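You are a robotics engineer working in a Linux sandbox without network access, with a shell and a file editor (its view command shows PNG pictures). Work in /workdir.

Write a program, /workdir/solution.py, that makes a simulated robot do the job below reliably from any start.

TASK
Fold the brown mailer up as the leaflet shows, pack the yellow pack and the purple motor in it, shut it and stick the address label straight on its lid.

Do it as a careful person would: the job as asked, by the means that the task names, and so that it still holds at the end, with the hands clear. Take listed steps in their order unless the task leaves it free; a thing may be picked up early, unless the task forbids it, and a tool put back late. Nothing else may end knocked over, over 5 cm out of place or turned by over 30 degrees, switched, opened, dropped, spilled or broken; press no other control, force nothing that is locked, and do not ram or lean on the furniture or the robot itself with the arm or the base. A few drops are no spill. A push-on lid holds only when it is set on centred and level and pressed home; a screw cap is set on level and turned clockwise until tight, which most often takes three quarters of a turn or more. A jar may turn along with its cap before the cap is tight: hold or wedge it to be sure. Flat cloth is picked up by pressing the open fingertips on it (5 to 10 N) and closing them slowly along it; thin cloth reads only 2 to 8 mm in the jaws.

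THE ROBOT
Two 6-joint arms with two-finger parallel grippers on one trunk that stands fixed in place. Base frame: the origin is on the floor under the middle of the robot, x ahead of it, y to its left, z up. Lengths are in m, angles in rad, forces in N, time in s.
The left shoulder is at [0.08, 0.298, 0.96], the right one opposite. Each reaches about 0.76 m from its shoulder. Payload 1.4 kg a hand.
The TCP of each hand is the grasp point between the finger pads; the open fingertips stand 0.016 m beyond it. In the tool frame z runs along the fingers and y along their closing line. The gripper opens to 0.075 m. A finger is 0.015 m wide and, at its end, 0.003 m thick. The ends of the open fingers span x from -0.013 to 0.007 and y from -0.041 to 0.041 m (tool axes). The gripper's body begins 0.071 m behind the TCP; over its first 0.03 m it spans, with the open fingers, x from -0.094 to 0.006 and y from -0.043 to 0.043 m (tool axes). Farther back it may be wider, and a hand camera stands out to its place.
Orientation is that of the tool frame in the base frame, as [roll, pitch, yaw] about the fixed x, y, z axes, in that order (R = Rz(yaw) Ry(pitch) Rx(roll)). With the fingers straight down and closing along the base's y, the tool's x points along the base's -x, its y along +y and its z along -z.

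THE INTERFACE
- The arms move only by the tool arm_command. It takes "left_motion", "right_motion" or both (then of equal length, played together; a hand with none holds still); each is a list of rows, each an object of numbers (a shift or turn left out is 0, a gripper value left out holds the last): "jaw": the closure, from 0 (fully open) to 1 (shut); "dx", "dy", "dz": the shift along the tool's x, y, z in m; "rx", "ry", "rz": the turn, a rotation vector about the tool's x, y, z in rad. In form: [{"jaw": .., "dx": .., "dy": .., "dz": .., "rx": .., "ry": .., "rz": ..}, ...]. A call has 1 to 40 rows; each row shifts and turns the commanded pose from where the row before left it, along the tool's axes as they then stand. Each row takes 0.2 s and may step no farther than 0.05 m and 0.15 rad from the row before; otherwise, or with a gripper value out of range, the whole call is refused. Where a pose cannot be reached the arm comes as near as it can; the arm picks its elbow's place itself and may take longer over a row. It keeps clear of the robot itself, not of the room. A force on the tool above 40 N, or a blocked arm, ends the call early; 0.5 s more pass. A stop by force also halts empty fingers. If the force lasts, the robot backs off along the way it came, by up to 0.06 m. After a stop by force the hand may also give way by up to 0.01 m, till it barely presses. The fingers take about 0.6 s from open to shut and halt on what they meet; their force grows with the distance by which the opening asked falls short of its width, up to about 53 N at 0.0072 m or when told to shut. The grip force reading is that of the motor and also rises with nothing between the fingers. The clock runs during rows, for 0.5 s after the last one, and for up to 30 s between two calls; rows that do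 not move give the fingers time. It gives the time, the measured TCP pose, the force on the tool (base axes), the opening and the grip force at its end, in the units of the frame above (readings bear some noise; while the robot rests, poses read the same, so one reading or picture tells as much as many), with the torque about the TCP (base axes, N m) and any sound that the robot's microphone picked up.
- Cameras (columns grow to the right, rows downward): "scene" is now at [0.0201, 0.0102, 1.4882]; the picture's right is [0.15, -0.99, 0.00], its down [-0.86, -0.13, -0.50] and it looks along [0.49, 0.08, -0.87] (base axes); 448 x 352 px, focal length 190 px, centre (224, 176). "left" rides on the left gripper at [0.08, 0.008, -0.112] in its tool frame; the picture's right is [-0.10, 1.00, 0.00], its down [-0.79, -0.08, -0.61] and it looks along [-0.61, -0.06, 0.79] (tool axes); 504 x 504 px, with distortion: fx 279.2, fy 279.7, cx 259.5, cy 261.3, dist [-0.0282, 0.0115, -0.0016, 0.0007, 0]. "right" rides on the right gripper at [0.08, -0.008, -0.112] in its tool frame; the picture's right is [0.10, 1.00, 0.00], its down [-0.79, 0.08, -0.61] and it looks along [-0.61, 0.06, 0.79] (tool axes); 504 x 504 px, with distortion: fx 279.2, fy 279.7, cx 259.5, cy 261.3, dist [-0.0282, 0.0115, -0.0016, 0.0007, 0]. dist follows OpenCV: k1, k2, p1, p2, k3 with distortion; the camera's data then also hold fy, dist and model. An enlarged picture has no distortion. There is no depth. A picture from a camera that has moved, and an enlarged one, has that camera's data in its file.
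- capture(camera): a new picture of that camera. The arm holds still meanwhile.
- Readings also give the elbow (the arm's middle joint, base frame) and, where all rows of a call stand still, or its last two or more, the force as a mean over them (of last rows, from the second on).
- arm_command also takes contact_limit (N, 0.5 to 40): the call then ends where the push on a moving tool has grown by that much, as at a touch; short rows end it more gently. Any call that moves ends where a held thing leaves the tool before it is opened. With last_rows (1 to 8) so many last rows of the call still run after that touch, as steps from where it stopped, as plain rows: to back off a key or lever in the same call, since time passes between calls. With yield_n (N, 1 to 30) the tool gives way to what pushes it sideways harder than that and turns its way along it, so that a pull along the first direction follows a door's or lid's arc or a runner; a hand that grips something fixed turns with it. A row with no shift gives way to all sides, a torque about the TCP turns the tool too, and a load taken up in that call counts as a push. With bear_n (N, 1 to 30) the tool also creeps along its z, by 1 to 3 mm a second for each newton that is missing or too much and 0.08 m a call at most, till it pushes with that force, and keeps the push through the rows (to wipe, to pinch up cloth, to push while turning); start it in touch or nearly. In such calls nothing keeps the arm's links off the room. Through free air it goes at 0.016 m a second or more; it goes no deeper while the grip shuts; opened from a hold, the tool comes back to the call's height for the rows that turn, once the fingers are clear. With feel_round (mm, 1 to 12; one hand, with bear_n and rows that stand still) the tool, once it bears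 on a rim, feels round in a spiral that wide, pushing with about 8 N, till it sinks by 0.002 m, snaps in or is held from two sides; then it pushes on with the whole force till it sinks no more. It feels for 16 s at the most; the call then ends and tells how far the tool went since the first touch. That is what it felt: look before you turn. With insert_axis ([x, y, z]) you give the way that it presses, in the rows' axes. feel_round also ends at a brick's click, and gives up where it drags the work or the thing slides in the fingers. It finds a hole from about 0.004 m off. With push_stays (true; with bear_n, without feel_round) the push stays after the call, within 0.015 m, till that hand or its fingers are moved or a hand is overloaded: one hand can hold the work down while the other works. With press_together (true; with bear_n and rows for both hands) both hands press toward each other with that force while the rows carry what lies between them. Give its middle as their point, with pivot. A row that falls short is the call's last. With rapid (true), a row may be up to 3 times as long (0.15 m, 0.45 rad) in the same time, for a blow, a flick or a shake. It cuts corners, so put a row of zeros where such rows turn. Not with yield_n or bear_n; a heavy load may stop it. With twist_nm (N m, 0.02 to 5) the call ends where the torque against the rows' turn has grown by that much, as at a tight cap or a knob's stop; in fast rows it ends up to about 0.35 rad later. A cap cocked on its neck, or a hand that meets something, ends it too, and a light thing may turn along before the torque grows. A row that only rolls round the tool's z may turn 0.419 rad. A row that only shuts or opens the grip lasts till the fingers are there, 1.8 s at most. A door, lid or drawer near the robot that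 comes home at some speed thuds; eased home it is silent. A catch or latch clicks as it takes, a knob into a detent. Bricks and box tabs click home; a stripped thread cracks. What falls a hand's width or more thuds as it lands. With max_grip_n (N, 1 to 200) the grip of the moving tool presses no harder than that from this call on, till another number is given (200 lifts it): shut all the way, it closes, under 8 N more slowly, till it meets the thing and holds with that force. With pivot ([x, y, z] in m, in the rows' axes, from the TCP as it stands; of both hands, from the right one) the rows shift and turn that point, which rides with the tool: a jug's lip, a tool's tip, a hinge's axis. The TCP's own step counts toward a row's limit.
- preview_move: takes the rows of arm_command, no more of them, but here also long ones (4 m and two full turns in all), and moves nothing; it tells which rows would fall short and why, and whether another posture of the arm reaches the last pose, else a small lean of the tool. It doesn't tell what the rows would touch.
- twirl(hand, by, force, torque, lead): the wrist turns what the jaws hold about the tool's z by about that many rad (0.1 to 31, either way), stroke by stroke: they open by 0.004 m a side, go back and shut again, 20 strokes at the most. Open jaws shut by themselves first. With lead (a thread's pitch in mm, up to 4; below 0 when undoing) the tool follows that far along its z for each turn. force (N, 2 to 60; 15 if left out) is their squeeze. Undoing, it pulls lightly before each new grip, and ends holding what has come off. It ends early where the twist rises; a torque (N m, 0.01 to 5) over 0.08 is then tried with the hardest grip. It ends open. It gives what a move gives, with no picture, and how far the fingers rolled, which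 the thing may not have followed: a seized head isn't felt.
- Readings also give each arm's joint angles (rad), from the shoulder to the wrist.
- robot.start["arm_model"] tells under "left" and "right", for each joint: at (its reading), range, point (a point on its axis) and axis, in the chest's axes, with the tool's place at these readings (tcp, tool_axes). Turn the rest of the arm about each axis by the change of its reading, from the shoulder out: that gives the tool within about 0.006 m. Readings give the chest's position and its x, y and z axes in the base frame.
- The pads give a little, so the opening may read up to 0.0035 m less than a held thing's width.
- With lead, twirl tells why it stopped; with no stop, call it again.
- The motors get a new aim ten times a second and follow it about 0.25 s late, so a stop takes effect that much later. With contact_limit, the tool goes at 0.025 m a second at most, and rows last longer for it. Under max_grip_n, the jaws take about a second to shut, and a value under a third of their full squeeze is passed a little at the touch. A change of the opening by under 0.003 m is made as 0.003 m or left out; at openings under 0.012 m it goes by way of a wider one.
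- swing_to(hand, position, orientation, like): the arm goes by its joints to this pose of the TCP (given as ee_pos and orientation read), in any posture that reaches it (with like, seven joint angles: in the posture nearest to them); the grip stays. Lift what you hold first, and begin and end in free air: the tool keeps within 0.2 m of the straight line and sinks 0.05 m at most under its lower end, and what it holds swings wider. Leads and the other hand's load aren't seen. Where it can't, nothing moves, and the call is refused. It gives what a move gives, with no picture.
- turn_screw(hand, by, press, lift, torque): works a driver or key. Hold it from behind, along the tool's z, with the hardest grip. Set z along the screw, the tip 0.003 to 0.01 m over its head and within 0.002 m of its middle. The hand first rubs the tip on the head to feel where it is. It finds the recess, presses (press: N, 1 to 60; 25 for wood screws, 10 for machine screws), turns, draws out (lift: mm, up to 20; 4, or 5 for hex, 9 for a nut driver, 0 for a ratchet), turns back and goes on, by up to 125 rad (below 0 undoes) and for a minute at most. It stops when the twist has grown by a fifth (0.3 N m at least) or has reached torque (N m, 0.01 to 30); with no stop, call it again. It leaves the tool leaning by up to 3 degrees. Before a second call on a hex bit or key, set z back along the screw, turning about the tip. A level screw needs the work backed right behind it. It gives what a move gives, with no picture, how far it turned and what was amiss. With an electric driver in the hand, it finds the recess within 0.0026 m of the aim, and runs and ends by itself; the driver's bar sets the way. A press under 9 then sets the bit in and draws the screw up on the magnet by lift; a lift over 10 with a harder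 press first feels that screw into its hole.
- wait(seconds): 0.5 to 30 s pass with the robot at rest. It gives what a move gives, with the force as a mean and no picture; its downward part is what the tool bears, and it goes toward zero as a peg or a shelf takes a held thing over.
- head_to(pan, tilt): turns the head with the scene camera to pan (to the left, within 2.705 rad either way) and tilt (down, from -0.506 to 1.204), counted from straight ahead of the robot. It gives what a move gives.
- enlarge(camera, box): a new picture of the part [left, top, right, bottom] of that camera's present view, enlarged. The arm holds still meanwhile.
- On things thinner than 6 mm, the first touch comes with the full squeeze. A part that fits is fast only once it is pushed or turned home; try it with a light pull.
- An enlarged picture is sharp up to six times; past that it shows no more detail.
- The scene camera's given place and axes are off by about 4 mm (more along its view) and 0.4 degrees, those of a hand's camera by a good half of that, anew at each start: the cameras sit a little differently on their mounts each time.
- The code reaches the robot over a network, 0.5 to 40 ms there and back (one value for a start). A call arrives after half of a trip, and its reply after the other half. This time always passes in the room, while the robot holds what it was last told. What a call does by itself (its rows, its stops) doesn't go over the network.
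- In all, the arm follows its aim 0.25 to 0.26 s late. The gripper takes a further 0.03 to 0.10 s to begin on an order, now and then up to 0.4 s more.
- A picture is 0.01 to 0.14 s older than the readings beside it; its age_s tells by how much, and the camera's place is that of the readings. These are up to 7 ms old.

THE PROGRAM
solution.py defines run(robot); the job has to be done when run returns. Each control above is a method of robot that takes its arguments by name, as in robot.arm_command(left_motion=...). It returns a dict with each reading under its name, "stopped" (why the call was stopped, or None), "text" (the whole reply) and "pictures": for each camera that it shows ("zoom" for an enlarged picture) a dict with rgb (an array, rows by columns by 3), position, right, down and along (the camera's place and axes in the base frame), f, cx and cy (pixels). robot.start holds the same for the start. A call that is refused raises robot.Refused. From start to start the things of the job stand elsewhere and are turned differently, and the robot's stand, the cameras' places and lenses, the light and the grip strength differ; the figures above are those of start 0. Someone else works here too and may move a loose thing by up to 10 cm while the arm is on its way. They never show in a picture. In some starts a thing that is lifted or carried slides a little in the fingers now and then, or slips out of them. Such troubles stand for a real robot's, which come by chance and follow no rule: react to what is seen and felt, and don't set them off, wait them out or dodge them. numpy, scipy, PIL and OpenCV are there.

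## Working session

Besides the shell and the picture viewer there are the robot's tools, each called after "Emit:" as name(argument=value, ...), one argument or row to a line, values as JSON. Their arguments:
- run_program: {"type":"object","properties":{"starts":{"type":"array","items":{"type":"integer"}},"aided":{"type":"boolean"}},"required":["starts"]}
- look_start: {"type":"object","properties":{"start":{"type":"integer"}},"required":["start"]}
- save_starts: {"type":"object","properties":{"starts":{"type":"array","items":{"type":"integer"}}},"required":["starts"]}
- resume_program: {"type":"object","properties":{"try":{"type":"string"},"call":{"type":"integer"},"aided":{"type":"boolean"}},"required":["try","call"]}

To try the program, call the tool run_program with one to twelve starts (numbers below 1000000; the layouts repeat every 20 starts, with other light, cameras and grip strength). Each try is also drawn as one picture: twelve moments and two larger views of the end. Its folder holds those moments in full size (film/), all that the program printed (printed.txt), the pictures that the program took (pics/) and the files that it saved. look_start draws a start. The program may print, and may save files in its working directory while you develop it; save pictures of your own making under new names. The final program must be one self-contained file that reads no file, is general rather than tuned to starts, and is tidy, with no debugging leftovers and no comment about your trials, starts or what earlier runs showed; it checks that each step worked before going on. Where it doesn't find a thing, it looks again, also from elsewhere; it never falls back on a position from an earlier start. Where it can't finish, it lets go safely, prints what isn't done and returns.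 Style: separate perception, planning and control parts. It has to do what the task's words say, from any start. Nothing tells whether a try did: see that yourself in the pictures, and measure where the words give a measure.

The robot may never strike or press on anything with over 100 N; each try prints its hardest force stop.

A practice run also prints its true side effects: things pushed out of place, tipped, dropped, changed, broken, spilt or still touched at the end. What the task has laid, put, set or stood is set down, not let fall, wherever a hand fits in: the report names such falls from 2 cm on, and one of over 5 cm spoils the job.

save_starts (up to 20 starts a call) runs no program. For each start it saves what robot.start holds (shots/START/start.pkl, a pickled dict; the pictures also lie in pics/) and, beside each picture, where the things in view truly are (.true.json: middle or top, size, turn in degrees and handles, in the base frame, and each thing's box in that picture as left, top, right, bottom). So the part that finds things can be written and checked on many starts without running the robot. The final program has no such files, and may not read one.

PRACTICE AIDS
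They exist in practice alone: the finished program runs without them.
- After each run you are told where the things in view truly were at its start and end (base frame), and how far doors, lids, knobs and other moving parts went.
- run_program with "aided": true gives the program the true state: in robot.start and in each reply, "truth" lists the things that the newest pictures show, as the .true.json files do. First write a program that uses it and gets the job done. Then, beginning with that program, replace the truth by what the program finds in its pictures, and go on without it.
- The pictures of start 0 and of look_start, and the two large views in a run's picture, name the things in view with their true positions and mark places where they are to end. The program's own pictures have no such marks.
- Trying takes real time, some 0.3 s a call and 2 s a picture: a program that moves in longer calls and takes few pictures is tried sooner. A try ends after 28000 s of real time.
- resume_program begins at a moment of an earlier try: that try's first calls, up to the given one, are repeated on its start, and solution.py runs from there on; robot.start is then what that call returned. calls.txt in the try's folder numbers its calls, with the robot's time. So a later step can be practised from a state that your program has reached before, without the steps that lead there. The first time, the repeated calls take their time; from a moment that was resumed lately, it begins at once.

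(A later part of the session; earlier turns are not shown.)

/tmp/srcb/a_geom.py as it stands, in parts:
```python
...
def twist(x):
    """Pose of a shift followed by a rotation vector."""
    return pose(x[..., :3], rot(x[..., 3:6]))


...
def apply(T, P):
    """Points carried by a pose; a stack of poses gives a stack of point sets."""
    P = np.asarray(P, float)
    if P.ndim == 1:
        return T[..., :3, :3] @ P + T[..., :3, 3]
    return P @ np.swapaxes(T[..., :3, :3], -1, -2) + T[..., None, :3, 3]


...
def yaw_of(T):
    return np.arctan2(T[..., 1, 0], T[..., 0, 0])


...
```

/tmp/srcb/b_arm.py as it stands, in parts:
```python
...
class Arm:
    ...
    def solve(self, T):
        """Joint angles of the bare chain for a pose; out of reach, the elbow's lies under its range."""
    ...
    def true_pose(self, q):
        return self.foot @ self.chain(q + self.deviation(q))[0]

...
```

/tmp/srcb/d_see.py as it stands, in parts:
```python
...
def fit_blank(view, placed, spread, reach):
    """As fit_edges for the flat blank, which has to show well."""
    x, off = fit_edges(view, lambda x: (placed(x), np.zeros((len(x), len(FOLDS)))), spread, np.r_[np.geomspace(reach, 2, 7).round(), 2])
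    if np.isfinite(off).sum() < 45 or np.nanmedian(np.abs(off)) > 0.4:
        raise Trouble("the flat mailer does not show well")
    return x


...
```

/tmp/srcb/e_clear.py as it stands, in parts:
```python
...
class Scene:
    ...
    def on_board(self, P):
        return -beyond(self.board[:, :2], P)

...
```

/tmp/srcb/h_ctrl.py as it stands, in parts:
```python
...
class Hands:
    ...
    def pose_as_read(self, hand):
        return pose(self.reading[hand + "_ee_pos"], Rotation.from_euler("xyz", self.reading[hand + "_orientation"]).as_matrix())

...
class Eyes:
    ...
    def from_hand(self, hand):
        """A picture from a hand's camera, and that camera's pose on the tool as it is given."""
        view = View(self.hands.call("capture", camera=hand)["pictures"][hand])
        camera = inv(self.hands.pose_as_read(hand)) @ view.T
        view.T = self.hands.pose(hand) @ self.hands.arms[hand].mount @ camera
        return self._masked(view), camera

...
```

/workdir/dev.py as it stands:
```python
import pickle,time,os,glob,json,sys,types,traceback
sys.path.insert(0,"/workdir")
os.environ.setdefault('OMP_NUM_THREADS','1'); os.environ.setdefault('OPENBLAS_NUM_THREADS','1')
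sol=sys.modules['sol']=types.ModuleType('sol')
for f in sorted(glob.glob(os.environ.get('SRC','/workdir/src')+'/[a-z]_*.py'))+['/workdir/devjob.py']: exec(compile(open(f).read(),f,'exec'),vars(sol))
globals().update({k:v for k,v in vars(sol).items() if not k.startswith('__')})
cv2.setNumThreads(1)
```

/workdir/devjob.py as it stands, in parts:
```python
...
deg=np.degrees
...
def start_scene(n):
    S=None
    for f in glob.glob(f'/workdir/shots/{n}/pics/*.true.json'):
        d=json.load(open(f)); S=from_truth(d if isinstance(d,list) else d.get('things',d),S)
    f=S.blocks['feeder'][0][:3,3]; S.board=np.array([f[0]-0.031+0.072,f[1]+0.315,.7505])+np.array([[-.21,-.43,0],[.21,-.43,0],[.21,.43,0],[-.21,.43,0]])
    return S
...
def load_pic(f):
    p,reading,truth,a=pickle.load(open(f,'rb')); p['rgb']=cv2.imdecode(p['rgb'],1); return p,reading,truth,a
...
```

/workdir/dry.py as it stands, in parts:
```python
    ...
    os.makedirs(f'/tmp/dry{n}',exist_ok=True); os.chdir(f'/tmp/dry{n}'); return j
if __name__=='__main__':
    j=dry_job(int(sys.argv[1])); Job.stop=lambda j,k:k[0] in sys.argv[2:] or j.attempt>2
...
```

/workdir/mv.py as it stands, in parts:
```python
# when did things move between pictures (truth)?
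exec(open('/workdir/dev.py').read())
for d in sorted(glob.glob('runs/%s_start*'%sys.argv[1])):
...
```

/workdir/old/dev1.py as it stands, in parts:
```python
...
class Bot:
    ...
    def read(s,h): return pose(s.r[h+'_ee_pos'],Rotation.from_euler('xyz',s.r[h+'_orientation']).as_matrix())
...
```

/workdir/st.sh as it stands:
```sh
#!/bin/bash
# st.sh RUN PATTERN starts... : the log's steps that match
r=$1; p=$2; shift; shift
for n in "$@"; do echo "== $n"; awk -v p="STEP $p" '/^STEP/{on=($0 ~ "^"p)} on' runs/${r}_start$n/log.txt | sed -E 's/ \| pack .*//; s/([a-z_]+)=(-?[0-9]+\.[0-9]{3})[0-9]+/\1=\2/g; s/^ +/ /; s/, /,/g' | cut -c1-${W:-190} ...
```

```bash
cd /workdir && sed -n 176,356p src/d_see.py
```

```text
SIDE_SHAPES = [(0, 0, 0), (25, 0, 5), (45, 10, 10), (48, 35, 20), (51, 52, 62), (70, 60, 70), (90, 70, 108), (90, 90, 90)]


def state_of(scene):
    tip = np.degrees(np.arcsin(-scene.box[2, 1]))
    return np.r_[apply(scene.box, BACK_CREASE)[:2], np.degrees(yaw_of(scene.box)), tip, [scene.angles[name] for name in FOLDS]]


def mailer_at(states, floor):
    x, y, yaw, tip = states.T[:4]
    return pose(vec(x, y, floor), rot(vec(0, 0, rad(yaw))) @ rot(vec(-rad(tip), 0, 0))) @ pose(-BACK_CREASE), states[:, 4:]


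def mailer_mask(view, scene, names=HINGES):
    return paint(view.card.shape, [view.pixels(apply(scene.panel(name), PANEL_CORNERS[name])) for name in names]) > 0


def varied(state, names, values):
    """The state as it is, and with each of these values for the named parts."""
    states = np.tile(state, (len(values) + 1, 1))
    states[1:, [STATE.index(name) for name in names]] = np.reshape(values, (len(values), -1))
    return states


def centred(view, states, floor):
    """The best of these states of the mailer, once each has its middle on that of the card in the picture."""
    def middle(image):
        return view.on_level(np.argwhere(image[::3, ::3])[:, ::-1] * 3, floor)[:, :2].mean(0)

    if (view.card > 0.8).sum() < 1000:
        raise Trouble("the mailer is not in sight")
    for _ in range(2):
        poses = Outline(view, *mailer_at(states, floor)).poses
        shapes = zip(*[view.pixels(apply(T, PANEL_CORNERS[name])) for name, T in zip(HINGES, poses)])
        states[:, :2] += middle(view.card > 0.8) - np.array([middle(paint(view.card.shape, shape)) for shape in shapes])
    return states[np.argmax(Outline(view, *mailer_at(states, floor)).covered())]


def fit_blank(view, placed, spread, reach):
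    """As fit_edges for the flat blank, which has to show well."""
    x, off = fit_edges(view, lambda x: (placed(x), np.zeros((len(x), len(FOLDS)))), spread, np.r_[np.geomspace(reach, 2, 7).round(), 2])
    if np.isfinite(off).sum() < 45 or np.nanmedian(np.abs(off)) > 0.4:
        raise Trouble("the flat mailer does not show well")
    return x


def follow_mailer(view, scene, doubt):
    """The scene as the picture shows it, and how well it does. The doubt tells, for each part of the state, how far
    from the given scene it may well be."""
    expected, doubt = state_of(scene), np.array([doubt[name] for name in STATE])
    loose = [name for name, d in zip(STATE, doubt) if d > 2]

    def merit(states, score=Outline.score):
        return score(Outline(view, *mailer_at(states, scene.floor))) - 150 * np.log1p(((states - expected) / doubt) ** 2).sum(1)

    def best(state, names, values, score=Outline.score):
        states = varied(state, names, values)
        return states[np.argmax(merit(states, score))]

    def placed(state, size):
        for k in 2 * (0, 1, 2):
            state = best(state, [STATE[k]], state[k] + np.arange(-7, 8) * size * (0.02, 0.02, 7)[k], Outline.covered)
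        return state

    def folded(state):
        if "tip" in loose:
            state = best(state, ("tip", "back"), TIPPINGS)
        for name in sorted(set(loose) & set(FOLDS), key=STATE.index):
            if "outer" in name:
                state = best(state, [part + name[-1] for part in SIDE_PARTS], SIDE_SHAPES)
            near = state[STATE.index(name)] + np.arange(-20, 21, 4)
            state = best(state, [name], near if name[:-1] in SIDE_PARTS else np.arange(-40 if "ear" in name else -20, 125, 3 if name in ("back", "lid") else 5))
        return state

    def refined(state, reaches=(5, 3, 2)):
        spread = np.minimum(doubt, np.r_[0.005, 0.005, 3, 3, [4] * len(FOLDS)])
        return state + fit_edges(view, lambda x: mailer_at(state + x, scene.floor), spread, reaches)[0]

    choices = [varied(expected, ["yaw"], expected[2] + np.arange(-40, 41, 10)), varied(expected, ("tip", "back"), TIPPINGS)]
    moved = [centred(view, states, scene.floor) for states in choices[:1 + ("tip" in loose)]]
    found = [refined(state) for state in (expected, folded(expected), *[placed(state, 0.2) for state in (expected, *moved)])]
    state = found[np.argmax(merit(np.array(found)))]
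    for _ in range(2):
        state = folded(state)
        found += [refined(state), refined(placed(state, 0.15))]
        state = found[-2 + np.argmax(merit(np.array(found[-2:])))]
    states = refined(found[np.argmax(merit(np.array(found)))], (3, 2))[None]
    box, angles = mailer_at(states, scene.floor)
    return scene.but(box[0], **dict(zip(FOLDS, angles[0]))), merit(states)[0]


# ======================================================================================
# Perception: the board, the goods and the label
# ======================================================================================
def block(low, high):
    return np.array(np.meshgrid(*zip(low, high))).reshape(3, -1).T


SIZES = {"pack": np.array([0.056, 0.04, 0.026]), "motor": np.array([0.072, 0.066, 0.036]), "feeder": np.array([0.12, 0.142, 0.076])}
MOTOR_BODY = np.array([(0.023 * cos(a) - 0.013, 0.023 * sin(a), z) for a in range(0, 360, 20) for z in (-0.018, 0.002)])
MOTOR_PLUG = block((0.01, -0.013, -0.012), (0.028, 0.013, 0))
LABEL = block((-0.03, -0.04, 0), (0.03, 0.04, 0))
LABEL_ON_FEEDER = pose([0, -0.031, 0.037])
FEEDER_BODY = block((-0.06, -0.016, -0.075), (0.06, 0.102, 0))


def blobs(mask, least):
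    """The pixels of each patch of a mask that is large enough, the largest first."""
    _, numbers, stats, _ = cv2.connectedComponentsWithStats(np.uint8(mask))
    return [np.argwhere(numbers == k)[:, ::-1] for k in np.argsort(-stats[:, 4]) if k and stats[k, 4] >= least]


def closed(mask, size):
    return cv2.morphologyEx(np.uint8(mask), cv2.MORPH_CLOSE, cv2.getStructuringElement(cv2.MORPH_ELLIPSE, (int(size) | 1,) * 2)) > 0


def find_board(view, z):
    """The corners of the green board, or None."""
    found = blobs(cv2.morphologyEx(np.uint8(view.green), cv2.MORPH_OPEN, np.ones((5, 5))), 2000)
    if not found:
        return None
    P = view.on_level(np.vstack([pixels for pixels in found if len(pixels) > 0.2 * len(found[0])]), z)
    return np.c_[cv2.boxPoints(cv2.minAreaRect(np.float32(P[:, :2]))), [z] * 4]


def fit_shape(view, parts, middle, yaws):
    """The level pose at which the parts of a thing, each corners and a map of the pixels that speak for them, fit best,
    and how well (up to 1). The search starts with the first part at this middle."""
    def poses(values):
        return pose(vec(*values.T[:2], middle[2]), rot(vec(0, 0, rad(values[:, 2])))) @ pose(-parts[0][0].mean(0))

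    def tally(T):
        masks = [(paint(image.shape, [view.pixels(apply(T, corners))]), image) for corners, image in parts]
        return np.sum([np.array([cv2.mean(image, mask)[0], 1]) * cv2.countNonZero(mask) for mask, image in masks], 0)

    def best(values):
        score = np.array([tally(T)[0] for T in poses(values)])
        return values[np.argmax(score)]

    found = best(np.array([(*middle[:2], yaw) for yaw in yaws]))
    for step in np.vstack([np.diag([0.002, 0.002, 5]) * size for size in (1, 0.5, 0.25, 0.15)]):
        found = best(found + np.outer([0, -1, 1, -2, 2, -3, 3], step))
    T = poses(found[None])[0]
    score, area = tally(T)
    return T, score / max(area, 1)


def find_item(view, name, scene):
    """The pose of the pack or the motor on the board or in the mailer, or None."""
    per_metre = view.focal[0] / (view.T[2, 3] - scene.floor)
    colour = (view.yellow if name == "pack" else view.purple) & view.bench & ~view.hidden
    pixels = np.argwhere(colour)[:, ::-1]
    _, _, _, densest = cv2.minMaxLoc(cv2.blur(np.float32(colour), (int(0.04 * per_metre),) * 2))
    places = view.on_level(np.vstack([densest, pixels]), scene.floor)
    pixels = pixels[np.linalg.norm(places[1:] - places[0], axis=1) < 0.06]
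    if len(pixels) < ((0.02 if name == "pack" else 0.009) * per_metre) ** 2:
        return None
    corners = block(-SIZES[name] / 2, SIZES[name] / 2) if name == "pack" else MOTOR_BODY
    middle = view.on_level((pixels.min(0) + pixels.max(0)) / 2, scene.floor + (SIZES[name][2] - CARD) / 2 + corners[:, 2].mean())
    middle = middle + CARD * Z * (scene.off_mailer(middle[None])[0] < 0)
    before = [part for part, T in scene.raised.items() if apply(inv(T), middle)[2] * apply(inv(T), view.T[:3, 3])[2] < 0]
    against = np.float32(np.abs(view.card) > 0.7) * ~mailer_mask(view, scene, before)
    body = paint(colour.shape, [pixels]) > 0
    parts = [(corners, np.where(body, 1, -against))]
    if name == "motor":
        parts.append((MOTOR_PLUG, np.where(view.white & ~body, 1, -against)))
    T, fit = fit_shape(view, parts, middle, range(0, 360, 10))
    return T if fit > 0.3 else None


def find_label(view, z, over, on_feeder=True):
    """The pose of the label, which lies at this height over an area, or None."""
    per_metre = view.focal[0] / (view.T[2, 3] - z)
    white = closed(view.white, 0.012 * per_metre)
    parts = [(LABEL, np.float32(2 * white - 1))]
    if on_feeder:
        parts.append((FEEDER_BODY, np.float32(np.where(view.green, -0.3, 0.3) * ~white)))
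    middles = [view.on_level(pixels.mean(0), z) for pixels in blobs(white, (0.035 * per_metre) ** 2)]
    found = [fit_shape(view, parts, middle, range(0, 360, 15)) for middle in middles if beyond(over[:, :2], middle) < 0.02]
    T, fit = max(found, key=lambda pair: pair[1], default=(None, 0))
    return T if fit > 0.2 else None
```

```bash
cd /workdir && cat > ca.py <<'E'
# residuals of the calibration sights
exec(open('/workdir/dev.py').read())
def shots(d,j,hand):
    out=[]
    for f in sorted(glob.glob(d+'/p_0[0-6]*.pkl')):
        p,r,truth,a=load_pic(f)
        if a.get('camera')!=hand: continue
        j.hands.reading=r; j.hands.way[hand]=Way(np.eye(4)); j.hands.call=lambda *a,**k:{'pictures':{hand:p}}
        out.append((j.arms[hand].solve(j.hands.pose_as_read(hand)),*j.eyes.from_hand(hand)))
    return out
if __name__=='__main__':
  for n in sys.argv[2:]:
    d='runs/%s_start%s'%(sys.argv[1],n); j=pickle.load(open(sorted(glob.glob(d+'/mark_*'))[0],'rb'))
    for hand in HANDS:
        arm=j.arms[hand]; print(n,hand,deg(arm.errors[:6]).round(1),(arm.errors[6:]*1e3).round())
        for q,view,camera in shots(d,j,hand):
            tool=arm.true_pose(q)@arm.mount; view.T=tool@camera
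            try: x=fit_blank(view,lambda x:tool@inv(twist(x))@inv(tool)@j.scene.box,np.repeat([.02,.07],3),16); print('   ',deg(q).round(),(x[:3]*1e3).round(1),deg(x[3:]).round(1))
            except Trouble as e: print('   ',deg(q).round(),e)
E
python ca.py 079 25 21
```

```text
25 left [ 0.2 -0.8  0.  -2.5  2.   2. ] [  0.  -1.   1.  11. -13.  -3.  -0.   1.   2.   1.  -0.  -0.]
    [-47.  18.  88.  73.  90. -47.] the flat mailer does not show well
    [ 16.   6. 135.  -1.  62. -59.] [ 0.1  0.2 -0.7] [-0.1  0.2 -0.1]
    [ 54.   4. 136.  17. 132. -89.] [-2.8  0.6  0.9] [-0.1  0.2  0. ]
    [ 67.  15. 126.  27. 140.   1.] [-0.3  0.8 -0.1] [ 0.1 -0.2  0.2]
    [ 4. 47. 77. 70. 67. 11.] [ 0.1 -1.4  0.3] [-0.  -0.   0.2]
    [  16.   40.   78.   59.   75. -104.] [ 0.4 -1.2 -2. ] [ 0.1  0.4 -0.1]
    [ 59.  69.  48.  74. 148. -69.] [-0.6 -1.4 -1. ] [-0.4 -0.6 -0.2]
    [ 67.  52.  55.  71. 135.  95.] [ 0.5 -0.4 -0.3] [-0.1  0.1  0.2]
    [ 19.  20. 143.  -3.  48.  98.] [ 1.9 -0.5 -2.7] [-0.1  0.1 -0.1]
25 right [-0.4  0.2  0.4  4.6 -1.8 -2. ] [  5.  -3.   0.  -8. -15.  -3.   1.   1.   4.  -3.   4.  -0.]
    [-36.   7. 103.  71.  91. -37.] [-0.1  3.1  4. ] [-0.6 -0.2  0.1]
    [  7.   8. 144. -11.  53.  -5.] [-0.6 -0.1 -0.8] [ 0.1 -0.1  0.2]
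    [  7.  19. 124.  35.  34.  82.] [0.3 0.7 0.4] [ 0.1  0.2 -0.1]
    [ 53.   8. 120.  44. 118.  22.] [0.4 0.3 1.2] [-0.2 -0.2  0. ]
    [ 55.  40.  70.  76. 109. 103.] [-0.6  0.4 -0.1] [-0.2  0.   0. ]
    [ 6. 58. 56. 72. 33.  1.] [ 0.9 -0.2 -0.1] [0.  0.3 0.1]
    [   2.   34.  109.   65.   36. -101.] [-0.2  0.1 -0.6] [ 0.  -0.  -0.2]
    [ 50.   5. 138.   1. 107. -84.] [0.1 1.3 0.5] [ 0.3 -0.1  0.1]
    [ 72.  55.  74.  51. 149. -83.] [ 0.1 -0.6  0.3] [ 0.   0.2 -0.2]
21 left [-0.1 -0.5  0.1  2.6 -0.4 -0.5] [ 7. -2.  4.  3. -3.  1. -3. -1.  2. -1. -0.  0.]
    [-47.  18.  88.  73.  90. -47.] the flat mailer does not show well
    [ 17.   6. 139.  -7.  62.   6.] [-0.2  0.9  0.1] [-0.1 -0.1 -0. ]
    [ 13.  44.  64.  37.  57. -34.] [ 0.3 -0.9  0.7] [-0.1 -0.3  0.2]
    [  12.   27.  120.    9.   39. -105.] [-0.3 -0.5  0. ] [0.1 0.1 0. ]
    [  65.   53.   62.   53.  128. -101.] [ 1.1 -1.9 -0.2] [-0.4 -0.1 -0. ]
    [ 65.  30. 105.  31. 139.  -4.] [ 0.4  1.4 -2.2] [ 0.6 -0.1 -0.1]
    [ 70.  44.  65.  70. 148.  84.] [-0.3  0.5  2.4] [-0.2  0.1 -0.2]
    [ 53.  20. 130. -20. 129.  94.] [ 0.5 -0.1 -0.3] [-0.   0.2 -0.1]
    [17. 60. 62. 68. 43. 60.] [ 0.2 -2.  -0.5] [ 0.  -0.4 -0.1]
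21 right [ 0.1 -0.2  0.   2.2  0.4  1.1] [ 7. -0.  5. -1. -9.  4.  0.  1.  1. -1.  1.  0.]
    [-37.   7. 102.  71.  90. -37.] [-2.3 -0.4  2.8] [-0.5  0.  -0.1]
    [ -6.  18. 130.   4.  45. -12.] [-0.1 -0.2 -0.7] [ 0.1 -0.   0.1]
    [ 48.  12. 134. -14. 121.  10.] [-0.1 -0.4 -0.8] [-0.2  0.  -0.1]
    [ 10.   9. 139. -10.  68. 103.] [0.2 0.2 0.6] [ 0.   0.1 -0. ]
    [ 1. 44. 83. 57. 38. 57.] [0.2 0.5 0.9] [ 0.1  0.  -0.1]
    [31. 54. 58. 69. 99. -2.] [-0.6 -1.3 -0.1] [-0.1 -0.1  0.2]
    [  1.  36.  80.  45.  66. -90.] [0.1 0.7 0.2] [ 0.1 -0.   0.1]
    [ 63.  44.  95.  27. 148. -91.] [0.2 0.3 0.7] [-0.   0.1 -0.1]
    [ 54.  54.  58.  39. 133. 104.] [ 0.2 -0.4 -0.3] [-0.2 -0.  -0.1]
```

```bash
cd /workdir && W=200 ./st.sh 079 '(crease_back|set_back|fold_ear back)' 27 | grep -vE "^ [0-3] c" | sed -E 's/hold_//g' | head -80
```

```text
== 27
STEP crease_back try 0 call 93 t=197
 plan fold the back wall right first_u=0.086 last_u=0.055 first_v=0.165 last_v=0.191 follow=0.070 u=0.172 heading=135 tilt=62.9 roll=-110 heading=136 tilt=-22.8 last_heading=169 last_ti
 plan fold the back wall right first_u=0.086 last_u=0.047 first_v=0.174 last_v=0.198 follow=0.153 u=0.16 heading=140 tilt=50.5 roll=-116 heading=153 tilt=-34 last_heading=162 last_tilt=
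 route right 3 1.7s
 13 c97 r o0 e[-33,-20,-28] F[4,0,8] l o72 e[3,2,-2] F[0,-1,22] | 523 71 -87.0 front=83 back=36
 bear c99 r o0 e[-34,-20,-30] F[2,0,8] l o72 e[3,2,-2] F[-1,0,22] | 523 71 -87.0 front=83 back=36
 bear c101 r o0 e[-34,-20,-29] F[2,-1,7] l o72 e[3,2,-2] F[-1,-1,24] | 523 71 -87.0 front=83 back=36
 bear c103 r o0 e[-34,-20,-29] F[2,0,7] l o72 e[3,2,-2] F[-1,0,22] | 523 71 -87.0 front=83 back=36
 23 c104 r o0 e[1,1,-2] F[1,0,-1] l o72 e[0,1,-2] F[2,0,-1] | 523 71 -87.0 front=83 back=36
 look p106 520 67 -87.3 front=82 back=37 
STEP crease_back try 1 call 107 t=274
 plan fold the back wall right first_u=0.095 last_u=0.058 first_v=0.184 last_v=0.2 follow=0.093 u=0.185 heading=119 tilt=55.5 roll=-155 heading=15.3 tilt=28.2 last_heading=119 last_tilt
 plan fold the back wall right first_u=0.095 last_u=0.056 first_v=0.19 last_v=0.2 follow=0.122 u=0.179 heading=127 tilt=44.5 roll=-143 heading=9.78 tilt=36.7 last_heading=146 last_tilt=
 bare 0.061 p109
 TROUBLE Postponed the mailer has been moved
 look p117 508 75 -91.6 tip=35 front=92(!83) back=35 feR=-5 
STEP crease_back try 1 call 118 t=321
 plan fold the back wall right first_u=0.083 last_u=0.041 first_v=0.189 last_v=0.2 follow=0.155 u=0.195 heading=138 tilt=70 roll=-109 heading=45.9 tilt=32.8 last_heading=155 last_tilt=2
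 plan fold the back wall right first_u=0.078 last_u=0.040 first_v=0.19 last_v=0.2 follow=0.216 u=0.18 heading=136 tilt=66 roll=-109 heading=31.9 tilt=41.9 last_heading=161 last_tilt=26.
 13 c122 r o0 e[-4,-11,-16] F[3,-1,7] l o72 e[-8,0,-5] F[2,2,22] | 487 66 -99.0 front=83 back=136 wingR=10
 bear c124 r o0 e[-5,-10,-16] F[7,1,11] l o72 e[-8,0,-5] F[1,0,20] | 486 66 -99.0 front=83 back=140 beR=-7 wingR=10
 bear c126 r o0 e[-5,-11,-17] F[7,0,11] l o72 e[-8,0,-5] F[2,1,21] | 486 66 -99.0 front=83 back=140 beR=-8 wingR=10
 bear c128 r o0 e[-5,-11,-17] F[6,0,11] l o72 e[-8,0,-5] F[1,-1,21] | 486 66 -99.0 front=83 back=140 beR=-8 wingR=10
 23 c129 r o0 e[0,2,-3] F[0,0,0] l o72 e[-3,-2,-3] F[0,0,-2] | 485 65 -100.0 front=83 back=82 wingR=10
 look p131 482 62 -100.0 front=83 back=82 wingR=6 
STEP set_back_wall 68 try 0 call 132 t=401
 plan set the back wall's lean right u=0.053 skew=-3.99 flip=0.518 u=0.1 heading=122 tilt=37.8 roll=-116 room 19 cost 12 6s 
 5 c140 r o0 e[1,-1,1] F[0,-1,0] l o2 e[0,0,0] F[-2,-1,12] | 486 65 -100.0 front=88 back=68 wingR=9
 11 c141 r o0 e[1,0,-1] F[1,0,1] l o36 e[-1,1,-2] F[0,0,-1] | 485 65 -100.0 front=84 back=68 wingR=9
 look p143 482 61 -100.1 front=82 back=68 wingR=8 
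STEP fold_ear back L try 0 call 144 t=431
 plan fold the back_earL left u=0.040 skew=28.4 flip=-0.948 heading=23.3 tilt=40.3 roll=-31.1 last_heading=38 last_tilt=44.4 last_roll=-6.64 turn_at=60.5 v=0.072 room 9 cost 13 9s 
 17 c152 l o0 e[7,2,4] F[-1,1,1] r o2 e[0,-1,0] F[0,-1,12] | 487 65 -100.0 front=88 back=60 beL=151
 27 c153 l o0 e[-1,-1,-4] F[-1,0,-1] r o36 e[0,1,-3] F[1,1,-1] | 487 65 -100.0 front=84 back=62 beL=84
 look p155 484 62 -100.3 front=81 back=62 beL=84 wingR=11 
STEP fold_ear back R try 0 call 156 t=465
 plan fold the back_earR right u=0.030 skew=-42.5 flip=0.791 heading=110 tilt=45.4 roll=-159 last_heading=148 last_tilt=45.2 last_roll=-157 turn_at=61.3 v=0.069 room -2 cost 84 10s 
 plan fold the back_earR right u=0.042 skew=-33.2 flip=0.745 heading=119 tilt=46.8 roll=-157 last_heading=140 last_tilt=48 last_roll=-153 turn_at=58.8 v=0.074 room 3 cost 39 14s ELSEWHE
 plan move the mailer left u=0.028 skew=-0.010 flip=0.267 room 19 cost 3 3s 
 7 c162 l o2 e[0,0,2] F[0,0,0] | 542 86 -101.0 front=80 back=62 beL=84
 9 c163 l o36 e[0,1,-4] F[1,1,-1] | 542 86 -101.0 front=80 back=63 beL=84 wingR=9
 TROUBLE Postponed 
 look p169 539 83 -100.7 front=79 back=63 beL=84 wingR=11 
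STEP fold_ear back R try 0 call 170 t=513
 plan fold the back_earR right u=0.049 skew=-29.6 flip=0.484 heading=118 tilt=48 roll=-157 last_heading=142 last_tilt=48 last_roll=-154 turn_at=50.7 v=0.074 room 4 cost 32 8s 
 TEXT 177 arm_command ['stopped in row 4 (right hand): the force on the tool passed its limit at 40 N (the readings are from after the stop); the commanded pose is now the measured one']
 TROUBLE Trouble stopped in row 4 (right hand): the force on the tool passed its limit at 40 N (the readings are from after the stop); the commanded pose is now the measured one
 look p189 542 83 -100.7 front=82 back=65 beL=84 wingR=11 
STEP fold_ear back R try 1 call 190 t=552
 plan fold the back_earR right u=0.046 skew=-31.1 flip=0.931 heading=119 tilt=47.1 roll=-160 last_heading=101 last_tilt=47.6 last_roll=-87.6 turn_at=100 v=0.068 room 1 cost 37 9s 
 plan fold the back_earR right u=0.046 skew=-32.7 flip=0.84 heading=123 tilt=45.5 roll=-158 last_heading=103 last_tilt=48 last_roll=-85.1 turn_at=99.7 v=0.068 room 3 cost 34 12s ELSEWHE
 TEXT 197 arm_command ['stopped in row 5 (right hand): the force on the tool passed its limit at 45 N (the readings are from after the stop); the commanded pose is now the measured one']
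 TROUBLE Trouble stopped in row 5 (right hand): the force on the tool passed its limit at 45 N (the readings are from after the stop); the commanded pose is now the measured one
 look p209 544 82 -100.6 front=82 back=67 beL=84 wingR=11 
STEP fold_ear back R try 2 call 210 t=605
 plan fold the back_earR right u=0.035 skew=-34.9 flip=0.906 heading=120 tilt=44.6 roll=-162 last_heading=143 last_tilt=47.9 last_roll=-154 turn_at=57.9 v=0.070 room 7 cost 29 9s 
 plan fold the back_earR right u=0.045 skew=-32.7 flip=0.867 heading=119 tilt=47.6 roll=-161 last_heading=140 last_tilt=48 last_roll=-147 turn_at=55.1 v=0.072 room 7 cost 26 14s ELSEWHE
 17 c218 r o0 e[7,-8,2] F[-1,0,2] l o2 e[1,1,2] F[-1,1,13] | 549 87 -100.0 front=87 back=58 beR=145 wingR=9
 27 c219 r o0 e[1,0,0] F[1,0,-1] l o36 e[-2,0,-3] F[-2,-2,-1] | 549 87 -100.0 front=84 back=62 beL=84 beR=81 wingR=9
 look p221 546 84 -100.3 front=82 back=62 beL=85 beR=80 wingR=11 
STEP set_back_wall 87 try 0 call 246 t=720
 plan set the back wall's lean right u=0.041 skew=-2.33 flip=-0.977 u=0.1 heading=159 tilt=40.7 roll=-145 room 19 cost 13 6s 
 5 c254 r o0 e[-3,-1,-4] F[1,0,0] l o2 e[1,2,2] F[-1,1,12] | 551 88 -100.0 front=88 back=87 feL=92 beL=84 feR=88 beR=81 wingR=11
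 11 c255 r o0 e[1,1,-3] F[1,0,0] l o36 e[-2,1,-2] F[0,-1,0] | 551 88 -100.0 front=83 back=82 feL=92 beL=84 feR=88 beR=81 wingR=10
 look p257 548 85 -100.0 front=81 back=82 feL=94 beL=84 feR=88 beR=79 wingR=11 
STEP set_back_wall 87 try 1 call 258 t=750
 plan set the back wall's lean right u=0.043 skew=-4.22 flip=-0.021 u=0.1 heading=164 tilt=47.7 roll=24.8 room 19 cost 13 5s 
 5 c266 r o0 e[-3,0,-5] F[1,1,0] l o2 e[1,4,1] F[-1,0,13] | 552 88 -100.0 front=88 back=89 feL=92 beL=84 feR=88 beR=81 wingR=10
 11 c267 r o0 e[0,2,-4] F[1,1,1] l o36 e[-1,0,-3] F[1,0,-1] | 552 88 -100.0 front=82 back=82 feL=92 beL=84 feR=88 beR=81 wingR=10
 look p269 549 85 -99.9 front=80 back=82 feL=94 beL=84 feR=88 beR=80 wingR=11 
STEP set_back_wall 87 try 2 call 270 t=780
 plan set the back wall's lean left u=0.055 skew=13.1 flip=-0.67 u=0.1 heading=67.7 tilt=50.4 roll=-51.9 room 18 cost 13 6s 
 5 c278 l o0 e[-2,-1,-4] F[2,-1,1] r o2 e[-1,2,3] F[-1,-1,13] | 552 90 -99.0 front=87 back=89 beL=84 feR=88 beR=81 wingR=10
 11 c279 l o0 e[0,0,-3] F[2,0,0] r o36 e[0,0,-4] F[1,0,-1] | 552 90 -99.0 front=82 back=81 beL=84 feR=88 beR=81 wingR=10
 look p281 549 86 -99.6 front=80 back=81 feL=94 beL=84 feR=88 beR=80 wingR=11 
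STEP set_back_wall 87 try 3 call 282 t=812
STOP ('set_back_wall',(87,)) t=812 cpu=335
```

```bash
cd /workdir && cat > t2.py <<'E'
exec(open('/workdir/dev.py').read())
for n in range(20):
    S=start_scene(n); f=lambda k:'%4.0f %4.0f'%tuple(S.blocks[k][0][:2,3]*1e3)
    e=S.on_board(apply(S.box,np.array([[-.066,-.1165,0],[.066,-.1165,0]])))
    print(n,'box %4.0f %4.0f %4.0f'%(*S.box[:2,3]*1e3,deg(yaw_of(S.box))),'feeder',f('feeder'),'pack',f('pack'),'motor',f('motor'),'rim',(e*1e3).round())
E
python t2.py; cat replan.py; cat top.py | head -30
```

```text
0 box  392   72  -72 feeder  441 -261 pack  349  377 motor  447  414 rim [-11.  30.]
1 box  465  -60  -90 feeder  499 -375 pack  567  150 motor  603  314 rim [19. 19.]
2 box  483   34   43 feeder  447 -242 pack  574  303 motor  330  331 rim [184.  87.]
3 box  415  -10  -90 feeder  449 -325 pack  580  354 motor  569  187 rim [19. 19.]
4 box  358  193  -90 feeder  389 -122 pack  531  510 motor  263  405 rim [21. 21.]
5 box  429   19 -107 feeder  492 -305 pack  436  324 motor  647  181 rim [ 14. -25.]
6 box  463    9  -90 feeder  498 -306 pack  546  196 motor  432  369 rim [18. 18.]
7 box  466   70  -90 feeder  500 -245 pack  629  262 motor  402  332 rim [19. 19.]
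8 box  413   27  -89 feeder  451 -287 pack  518  387 motor  363  379 rim [13. 16.]
9 box  363  134  -89 feeder  399 -181 pack  534  344 motor  433  469 rim [15. 18.]
10 box  478  103 -151 feeder  443 -273 pack  351  312 motor  451  385 rim [205.  90.]
11 box  462   40  -84 feeder  487 -301 pack  586  347 motor  441  371 rim [21. 35.]
12 box  357   29  -91 feeder  386 -286 pack  504  251 motor  288  350 rim [25. 22.]
13 box  415  140  -90 feeder  449 -175 pack  622  441 motor  524  321 rim [19. 19.]
14 box  462  -15  -90 feeder  499 -330 pack  548  306 motor  434  329 rim [16. 16.]
15 box  359  187 -104 feeder  396 -217 pack  532  365 motor  467  465 rim [35.  3.]
16 box  463  169  -91 feeder  494 -146 pack  624  355 motor  509  501 rim [23. 20.]
17 box  519  -87   32 feeder  499 -375 pack  679  183 motor  427  308 rim [195. 113.]
18 box  456  -61  -90 feeder  492 -376 pack  659  127 motor  438  283 rim [17. 17.]
19 box  402 -100  -69 feeder  445 -394 pack  479  215 motor  346  281 rim [-6. 41.]
exec(open('/workdir/dev.py').read())
import re
os.environ['DRY']='1'
def marks(run,pat,starts):
    for n in starts:
        L=open(f'/workdir/runs/{run}_start{n}/log.txt').read().split('STEP ')
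        for s in L[1:]:
            if re.match(pat,s) and 'move the mailer' not in s:
                c=int(re.search(r'call (\d+)',s)[1]); yield n,c,pickle.load(open(glob.glob(f'/workdir/runs/{run}_start{n}/mark_{c:03d}_*')[0],'rb'))
def replan(j,elsewhere=False):
    out=[]
    def plan(what,script_of,ranges_of,dislike=None,hands=HANDS,movable=True):
        ps=[Plan(j.arms,j.scene,script_of,h,ranges_of(h),dislike,0,None,elsewhere) for h in hands]; p=min(ps,key=lambda p:p.cost); p.script=script_of(p.hand,**p.values); out.append(p); raise Stop
    j.plan=plan; j.find_closely=lambda n:None
    try: getattr(j,j.key[0])(*j.key[1])
    except Stop: return out[0]
if __name__=='__main__':
    for n,c,j in marks(sys.argv[1],sys.argv[2],sys.argv[3:]):
        p=replan(j,'ELSE' in os.environ); print(n,c,*j.key[1],p.hand,fmt({k.replace('last_','l').replace('first_','f'):v for k,v in p.values.items() if 'hold' not in k}),'room %.0f cost %.0f'%(p.room*1e3,p.cost*1e3),flush=True)
exec(open('/workdir/dev.py').read())
def draw(S,board=None,extra=None,title=''):
    im=np.full((330,480,3),255,np.uint8); k=400
    px=lambda P: np.c_[240-k*P[:,1],330-k*(P[:,0]-0.03)].astype(np.int32)
    if board is not None: cv2.fillPoly(im,[px(board[:2]+np.array([[-.21,-.43],[-.21,.43],[.21,.43],[.21,-.43]]))],(190,220,190))
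    for n,o in OUTLINES.items():
        P=px(apply(S.panel(n),np.c_[o,0*o[:,0]])); cv2.fillPoly(im,[P],(120,160,200) if n!='front' else (60,60,220)); cv2.polylines(im,[P],True,(0,0,0))
    for n,(T,s) in S.blocks.items(): cv2.polylines(im,[px(apply(T,np.array([[-1,-1,0],[-1,1,0],[1,1,0],[1,-1,0]])*s/2))],True,(200,0,0),2)
    for y in(-.3,.3): cv2.circle(im,tuple(px(np.array([[.06,y]]))[0].tolist()),10,(0,0,0),-1)
    cv2.line(im,(0,int(330-k*.14)),(480,int(330-k*.14)),(128,128,128)); cv2.putText(im,title,(5,25),0,0.8,(0,0,0),2)
    return im
def board_of(n):
    for f in glob.glob(f'/workdir/shots/{n}/pics/*.true.json'):
        d=json.load(open(f))
        for t in (d if isinstance(d,list) else d.get('things',d)):
            if t['name']=='parcel board': return np.array(t['centre'])
if __name__=='__main__':
    ims=[]
    for n in range(20):
        S=start_scene(n); b=board_of(n)
        if b is None: f=S.blocks['feeder'][0][:3,3]; b=np.array([f[0]-0.031+0.072,f[1]+0.315,0])
        ims.append(cv2.resize(draw(S,b,title=str(n)),None,fx=.7,fy=.7,interpolation=cv2.INTER_AREA))
    cv2.imwrite('v/a.png',np.vstack([np.hstack(ims[i:i+4]) for i in range(0,20,4)]))
```

```bash
cd /workdir && cat > ear.sh <<'E'
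#!/bin/bash
r=$1; shift
for d in runs/${r}_start*; do n=${d##*start}; awk -v n=$n '/^STEP/{on=($0~/fold_ear back/); tag=$4} /look/{b=$0; sub(/.* back=/,"",b); sub(/[ (].*/,"",b); if(on&&mid!=""){e=$0; sub(".* be" tag "=","",e); sub(/[ (].*/,"",e); print n,tag,"back",b0,pl,"|",mid,"=>",e,b}; b0=b; mid=""} on&&/plan fold/&&!/ELSEW/{pl=$0; sub(/.*hold_flip=[^ ]* /,"",pl); gsub(/[a-z_]*=/,"",pl); sub(/cost.*/,"",pl); gsub(/\.[0-9]+ /," ",pl); v=$0; sub(/.* v=/,"",v); sub(/ .*/,"",v); pl=pl "v" v} on&&/^ +1[0-9] c/&&mid==""{m=$0; sub(/.*\| /,"",m); k=m; sub(/.*back=/,"",k); sub(/ .*/,"",k); e=m; sub(".*be" tag "=","",e); sub(/ .*/,"",e); mid=$5 $6 $7 " ear " e " wall " k}' $d/log.txt; done
E
chmod +x ear.sh; ./ear.sh 079 | grep " L "; echo; ./ear.sh 076 | grep " L "
```

```text
21 L back 73 6 43 -56 35 48 -14 50 0 room 9 v0.0739 | e[21,20,4] ear 57 wall 88 => 31 89
21 L back 70 29 57 -63 30 47 -25 84 0 room 16 v0.0685 | e[3,2,2] ear 156 wall 70 => 87 71
23 L back 69 -16 58 -134 35 48 -15 50 0 room 12 v0.0724 | e[19,21,3] ear 57 wall 90 => 31 86
23 L back 68 27 40 -25 28 47 -23 54 0 room 14 v0.0673 | e[4,1,2] ear 154 wall 65 => 85 65
26 L back 68 2 41 -51 38 48 -32 55 0 room 9 v0.074 | e[10,29,-3] ear 53 wall 91 => 30 87
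26 L back 66 2 37 -26 35 48 -37 50 0 room 15 v0.0682 | e[5,3,1] ear 156 wall 64 => 87 65
27 L back 68 23 40 -31 38 44 -6 60 0 room 9 v0.0729 | e[7,2,4] ear 151 wall 60 => 84 62
28 L back 70 -7 44 -67 39 48 -13 50 0 room 12 v0.0736 | e[22,24,3] ear 61 wall 87 => 33 89
28 L back 69 40 44 -15 31 43 -5 81 0 room 15 v0.0716 | e[4,2,2] ear 158 wall 68 => 89 69
29 L back 79 -28 40 5 31 46 3 74 0 room 9 v0.074 | e[22,25,5] ear 29 wall 96 => 5 93
29 L back 78 10 48 -58 34 47 -13 72 0 room 14 v0.0738 | e[3,1,-1] ear 170 wall 78 => 95 79
30 L back 69 44 49 -36 31 43 8 62 0 room 4 v0.0688 | e[4,-2,4] ear 155 wall 64 => 87 67
31 L back 74 -5 49 -79 87 48 -69 82 0 room 11 v0.07 | e[4,6,3] ear 140 wall 73 => 77 74
31 L back 74 33 43 -20 29 47 -17 52 0 room 13 v0.0673 | e[3,2,2] ear 162 wall 73 => 88 74
33 L back 78 -13 50 -87 34 48 -12 50 0 room 12 v0.0739 | e[1,1,0] ear 169 wall 77 => 95 78
37 L back 70 329 56 56 376 36 50 72 0 room 8 v0.0724 | e[-11,30,1] ear 13 wall 115 => 90 88
37 L back 71 19 44 -47 30 44 -13 65 0 room 13 v0.067 | e[2,3,2] ear 156 wall 68 => 87 69
39 L back 76 5 43 -54 57 47 -54 77 0 room 8 v0.0698 | e[6,30,-7] ear 81 wall 91 => 45 91
39 L back 75 3 54 -267 14 45 -225 78 0 room 11 v0.0703 | e[0,2,2] ear 156 wall 75 => 87 75

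0 L back 70 6 43 -55 44 32 -19 75 0 room 9 v0.0704 | e[7,31,-6] ear 68 wall 86 => 37 88
0 L back 69 9 42 -39 33 41 -18 91 0 room 17 v0.072 | e[2,3,3] ear 153 wall 70 => 84 69
12 L back 73 9 42 -68 29 43 -10 50 0 room 9 v0.074 | e[23,20,-2] ear 54 wall 94 => 27 89
12 L back 72 21 36 -16 28 40 -5 87 0 room 17 v0.0641 | e[4,1,3] ear 162 wall 72 => 89 72
14 L back 75 5 48 -65 30 43 -9 55 0 room 9 v0.0692 | e[5,3,5] ear 160 wall 75 => 89 75
15 L back 75 -7 48 -76 75 48 -72 70 0 room 13 v0.0707 | e[2,8,1] ear 138 wall 72 => 76 74
16 L back 75 7 46 -65 34 37 -0 66 0 room 9 v0.0647 | e[4,3,3] ear 163 wall 75 => 91 75
18 L back 69 9 49 -63 60 47 -88 80 0 room 8 v0.0712 | e[17,28,3] ear 90 wall 77 => 50 87
18 L back 71 39 50 -91 52 46 -90 65 0 room 18 v0.064 | e[6,1,4] ear 161 wall 69 => 90 68
19 L back 69 3 58 -260 3 48 -237 78 0 room 2 v0.0728 | e[7,3,3] ear 157 wall 61 => 87 65
2 L back 68 336 55 90 389 48 220 86 0 room 7 v0.064 | e[3,4,3] ear 155 wall 67 => 87 67
4 L back 78 -3 46 -72 33 41 -1 56 0 room 9 v0.0709 | e[2,1,2] ear 164 wall 79 => 90 78
```

```bash
cd /workdir && W=220 ./st.sh 079 '(fold_ear front R|set_back_wall 87|roll_side L|seat_side L try 0|fold_ear back R try 1)' 29 | sed -E 's/hold_//g' | head -48
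```

```text
== 29
STEP fold_ear front R try 0 call 207 t=561
 plan fold the front_earR right u=0.054 skew=12.5 flip=0.919 heading=166 tilt=26.3 roll=-130 last_heading=178 last_tilt=48 last_roll=-131 turn_at=98.6 v=0.073 room 14 cost 10 6s 
 1 c210 r o0 e[4,-1,0] F[0,-1,0] l o36 e[1,2,1] F[0,0,1] | 456 178 -97.0 front=71 back=75 feL=92 beL=95 beR=82
 2 c212 r o0 e[4,-1,0] F[0,-1,0] l o3 e[2,2,0] F[0,0,1] | 456 179 -97.0 front=68 back=76 feL=92 beL=95 beR=82
 3 c213 r o0 e[4,-1,0] F[-1,0,1] l o3 e[1,2,1] F[-1,2,13] | 456 179 -97.0 front=87 back=76 feL=92 beL=95
 11 c215 r o0 e[-7,2,3] F[1,0,0] l o3 e[1,2,1] F[0,0,13] | 455 178 -97.0 front=88 back=76 feL=92 beL=95 feR=164 beR=82
 20 c216 r o0 e[-1,2,1] F[0,0,-1] l o36 e[1,2,-1] F[0,1,-1] | 455 179 -97.0 front=71 back=76 feL=92 beL=95 feR=92 beR=82
 look p218 454 168 -97.4 front=68(!71) back=75 feL=95 beL=95 feR=90 beR=81 
STEP set_back_wall 87 try 0 call 219 t=592
 plan set the back wall's lean left u=0.037 skew=18.8 flip=-0.948 u=0.1 heading=33.3 tilt=33.9 roll=-30.6 room 19 cost 14 6s 
 1 c222 l o0 e[0,8,-3] F[-1,0,0] r o36 e[0,-2,3] F[-2,-1,0] | 455 179 -97.0 front=71 back=76 feL=92 feR=92 beR=82
 2 c224 l o0 e[0,8,-3] F[0,-1,0] r o3 e[1,0,2] F[-1,-1,0] | 455 179 -97.0 front=67 back=76 feL=92 feR=92 beR=82
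 3 c225 l o0 e[0,8,-3] F[-1,0,0] r o3 e[0,0,3] F[-3,-4,13] | 454 179 -97.0 front=86 back=76 feL=92 feR=92 beR=82
 5 c227 l o0 e[-3,1,-3] F[0,0,-1] r o3 e[1,0,4] F[-1,-1,12] | 454 179 -97.0 front=86 back=88 feL=92 beL=95 feR=92 beR=82
 11 c228 l o0 e[1,0,-5] F[0,-1,-1] r o36 e[-1,3,-2] F[0,0,-1] | 453 179 -97.0 front=70 back=88 feL=92 beL=95 feR=92 beR=82
 look p230 452 169 -96.9 front=88(!70) back=87 feL=95 beL=95 feR=90 beR=82 
STEP roll_side L try 0 call 231 t=626
 plan roll the side wall left v=-0.022 lean=19.5 first_lean=18 first_across=49.9 across=40 u=0.048 skew=30.7 flip=-0.941 room -6 cost 118 9s 
 plan roll the side wall left v=-0.012 lean=23.3 first_lean=33.1 first_across=50 across=34.9 u=0.047 skew=32.5 flip=-0.267 room 11 cost 10 13s ELSEWHERE 471 123 -81.5 fr
 plan move the mailer left u=0.028 skew=1.6e-05 flip=0.474 room 19 cost 4 4s 
 1 c234 l o36 e[-9,3,12] F[-3,-1,6] | 453 179 -97.0 front=59 back=88 feL=92 beL=95 feR=92 beR=82
 2 c236 l o0 e[-1,-3,3] F[0,0,1] | 453 179 -97.0 front=66 back=87 feL=92 beL=95 feR=92 beR=82
 TROUBLE Trouble the jaws missed the front wall
 look p244 451 169 -97.0 front=88(!66) back=86 feL=95 beL=95 feR=89 beR=82 
STEP roll_side L try 1 call 245 t=671
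 plan roll the side wall left v=-0.025 lean=17.7 first_lean=35 first_across=49.8 across=31.7 u=0.049 skew=30.1 flip=-0.679 room -3 cost 69 9s 
 plan roll the side wall left v=-0.011 lean=23.8 first_lean=31.1 first_across=45 across=32.3 u=0.047 skew=32.5 flip=-0.677 room 11 cost 9 15s ELSEWHERE 442 112 -88.1 fr
 plan move the mailer left u=-0.028 skew=-6.22e-06 flip=0.355 room 19 cost 4 4s 
 1 c248 l o36 e[-7,2,5] F[0,0,0] | 452 179 -97.0 front=56 back=87 feL=92 beL=95 feR=92 beR=82
 2 c250 l o0 e[0,2,2] F[0,-1,0] | 452 179 -97.0 front=66 back=87 feL=92 beL=95 feR=92 beR=82
 TROUBLE Trouble the jaws missed the front wall
 look p258 450 170 -96.8 front=66 back=86 feL=94 beL=95 feR=91 beR=82 
STEP roll_side L try 2 call 259 t=720
 plan roll the side wall left v=-0.025 lean=17.5 first_lean=35 first_across=47.4 across=25 u=0.05 skew=28 flip=-1 room -1 cost 52 9s 
 plan roll the side wall left v=-0.011 lean=23.4 first_lean=29.5 first_across=51 across=29.6 u=0.047 skew=32.7 flip=-0.523 room 11 cost 9 15s ELSEWHERE 440 111 -88.2 fr
 plan move the mailer left u=0.028 skew=2.36 flip=0.496 room 18 cost 5 3s 
 1 c262 l o36 e[2,1,4] F[-1,0,2] | 450 179 -97.0 front=66 back=87 feL=92 beL=95 feR=92 beR=82
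 2 c264 l o3 e[1,0,2] F[-2,0,0] | 451 180 -97.0 front=66 back=87 feL=92 beL=95 feR=92 beR=82
 7 c265 l o3 e[0,3,3] F[-1,2,4] | 440 126 -88.0 front=66 back=87 feL=92 beL=95 feR=92 beR=82
 9 c266 l o36 e[0,5,-1] F[0,0,-1] | 440 126 -88.0 front=66 back=87 feL=92 beL=95 feR=92 beR=82
 TROUBLE Postponed 
 look p272 441 116 -87.8 front=66 back=86 feL=94 beL=94 feR=90 beR=81 
STEP roll_side L try 2 call 273 t=770
 plan roll the side wall left v=-0.009 lean=24.3 first_lean=23.4 first_across=49.8 across=29.8 u=0.048 skew=31 flip=-0.951 room 11 cost 9 10s 
 1 c276 l o12 e[3,4,3] F[0,0,-1] r o36 e[-1,-1,1] F[-1,-2,0] | 440 126 -88.0 front=66 back=87 feL=92 feR=92 beR=82
 2 c278 l o12 e[3,4,3] F[0,0,0] r o3 e[0,1,3] F[0,0,-1] | 442 127 -87.0 front=66 back=87 feL=92 feR=92 beR=82
 3 c279 l o12 e[3,4,3] F[0,0,1] r o3 e[2,-1,3] F[-2,-2,13] | 441 126 -87.0 front=87 back=87 feR=92 beR=82
```

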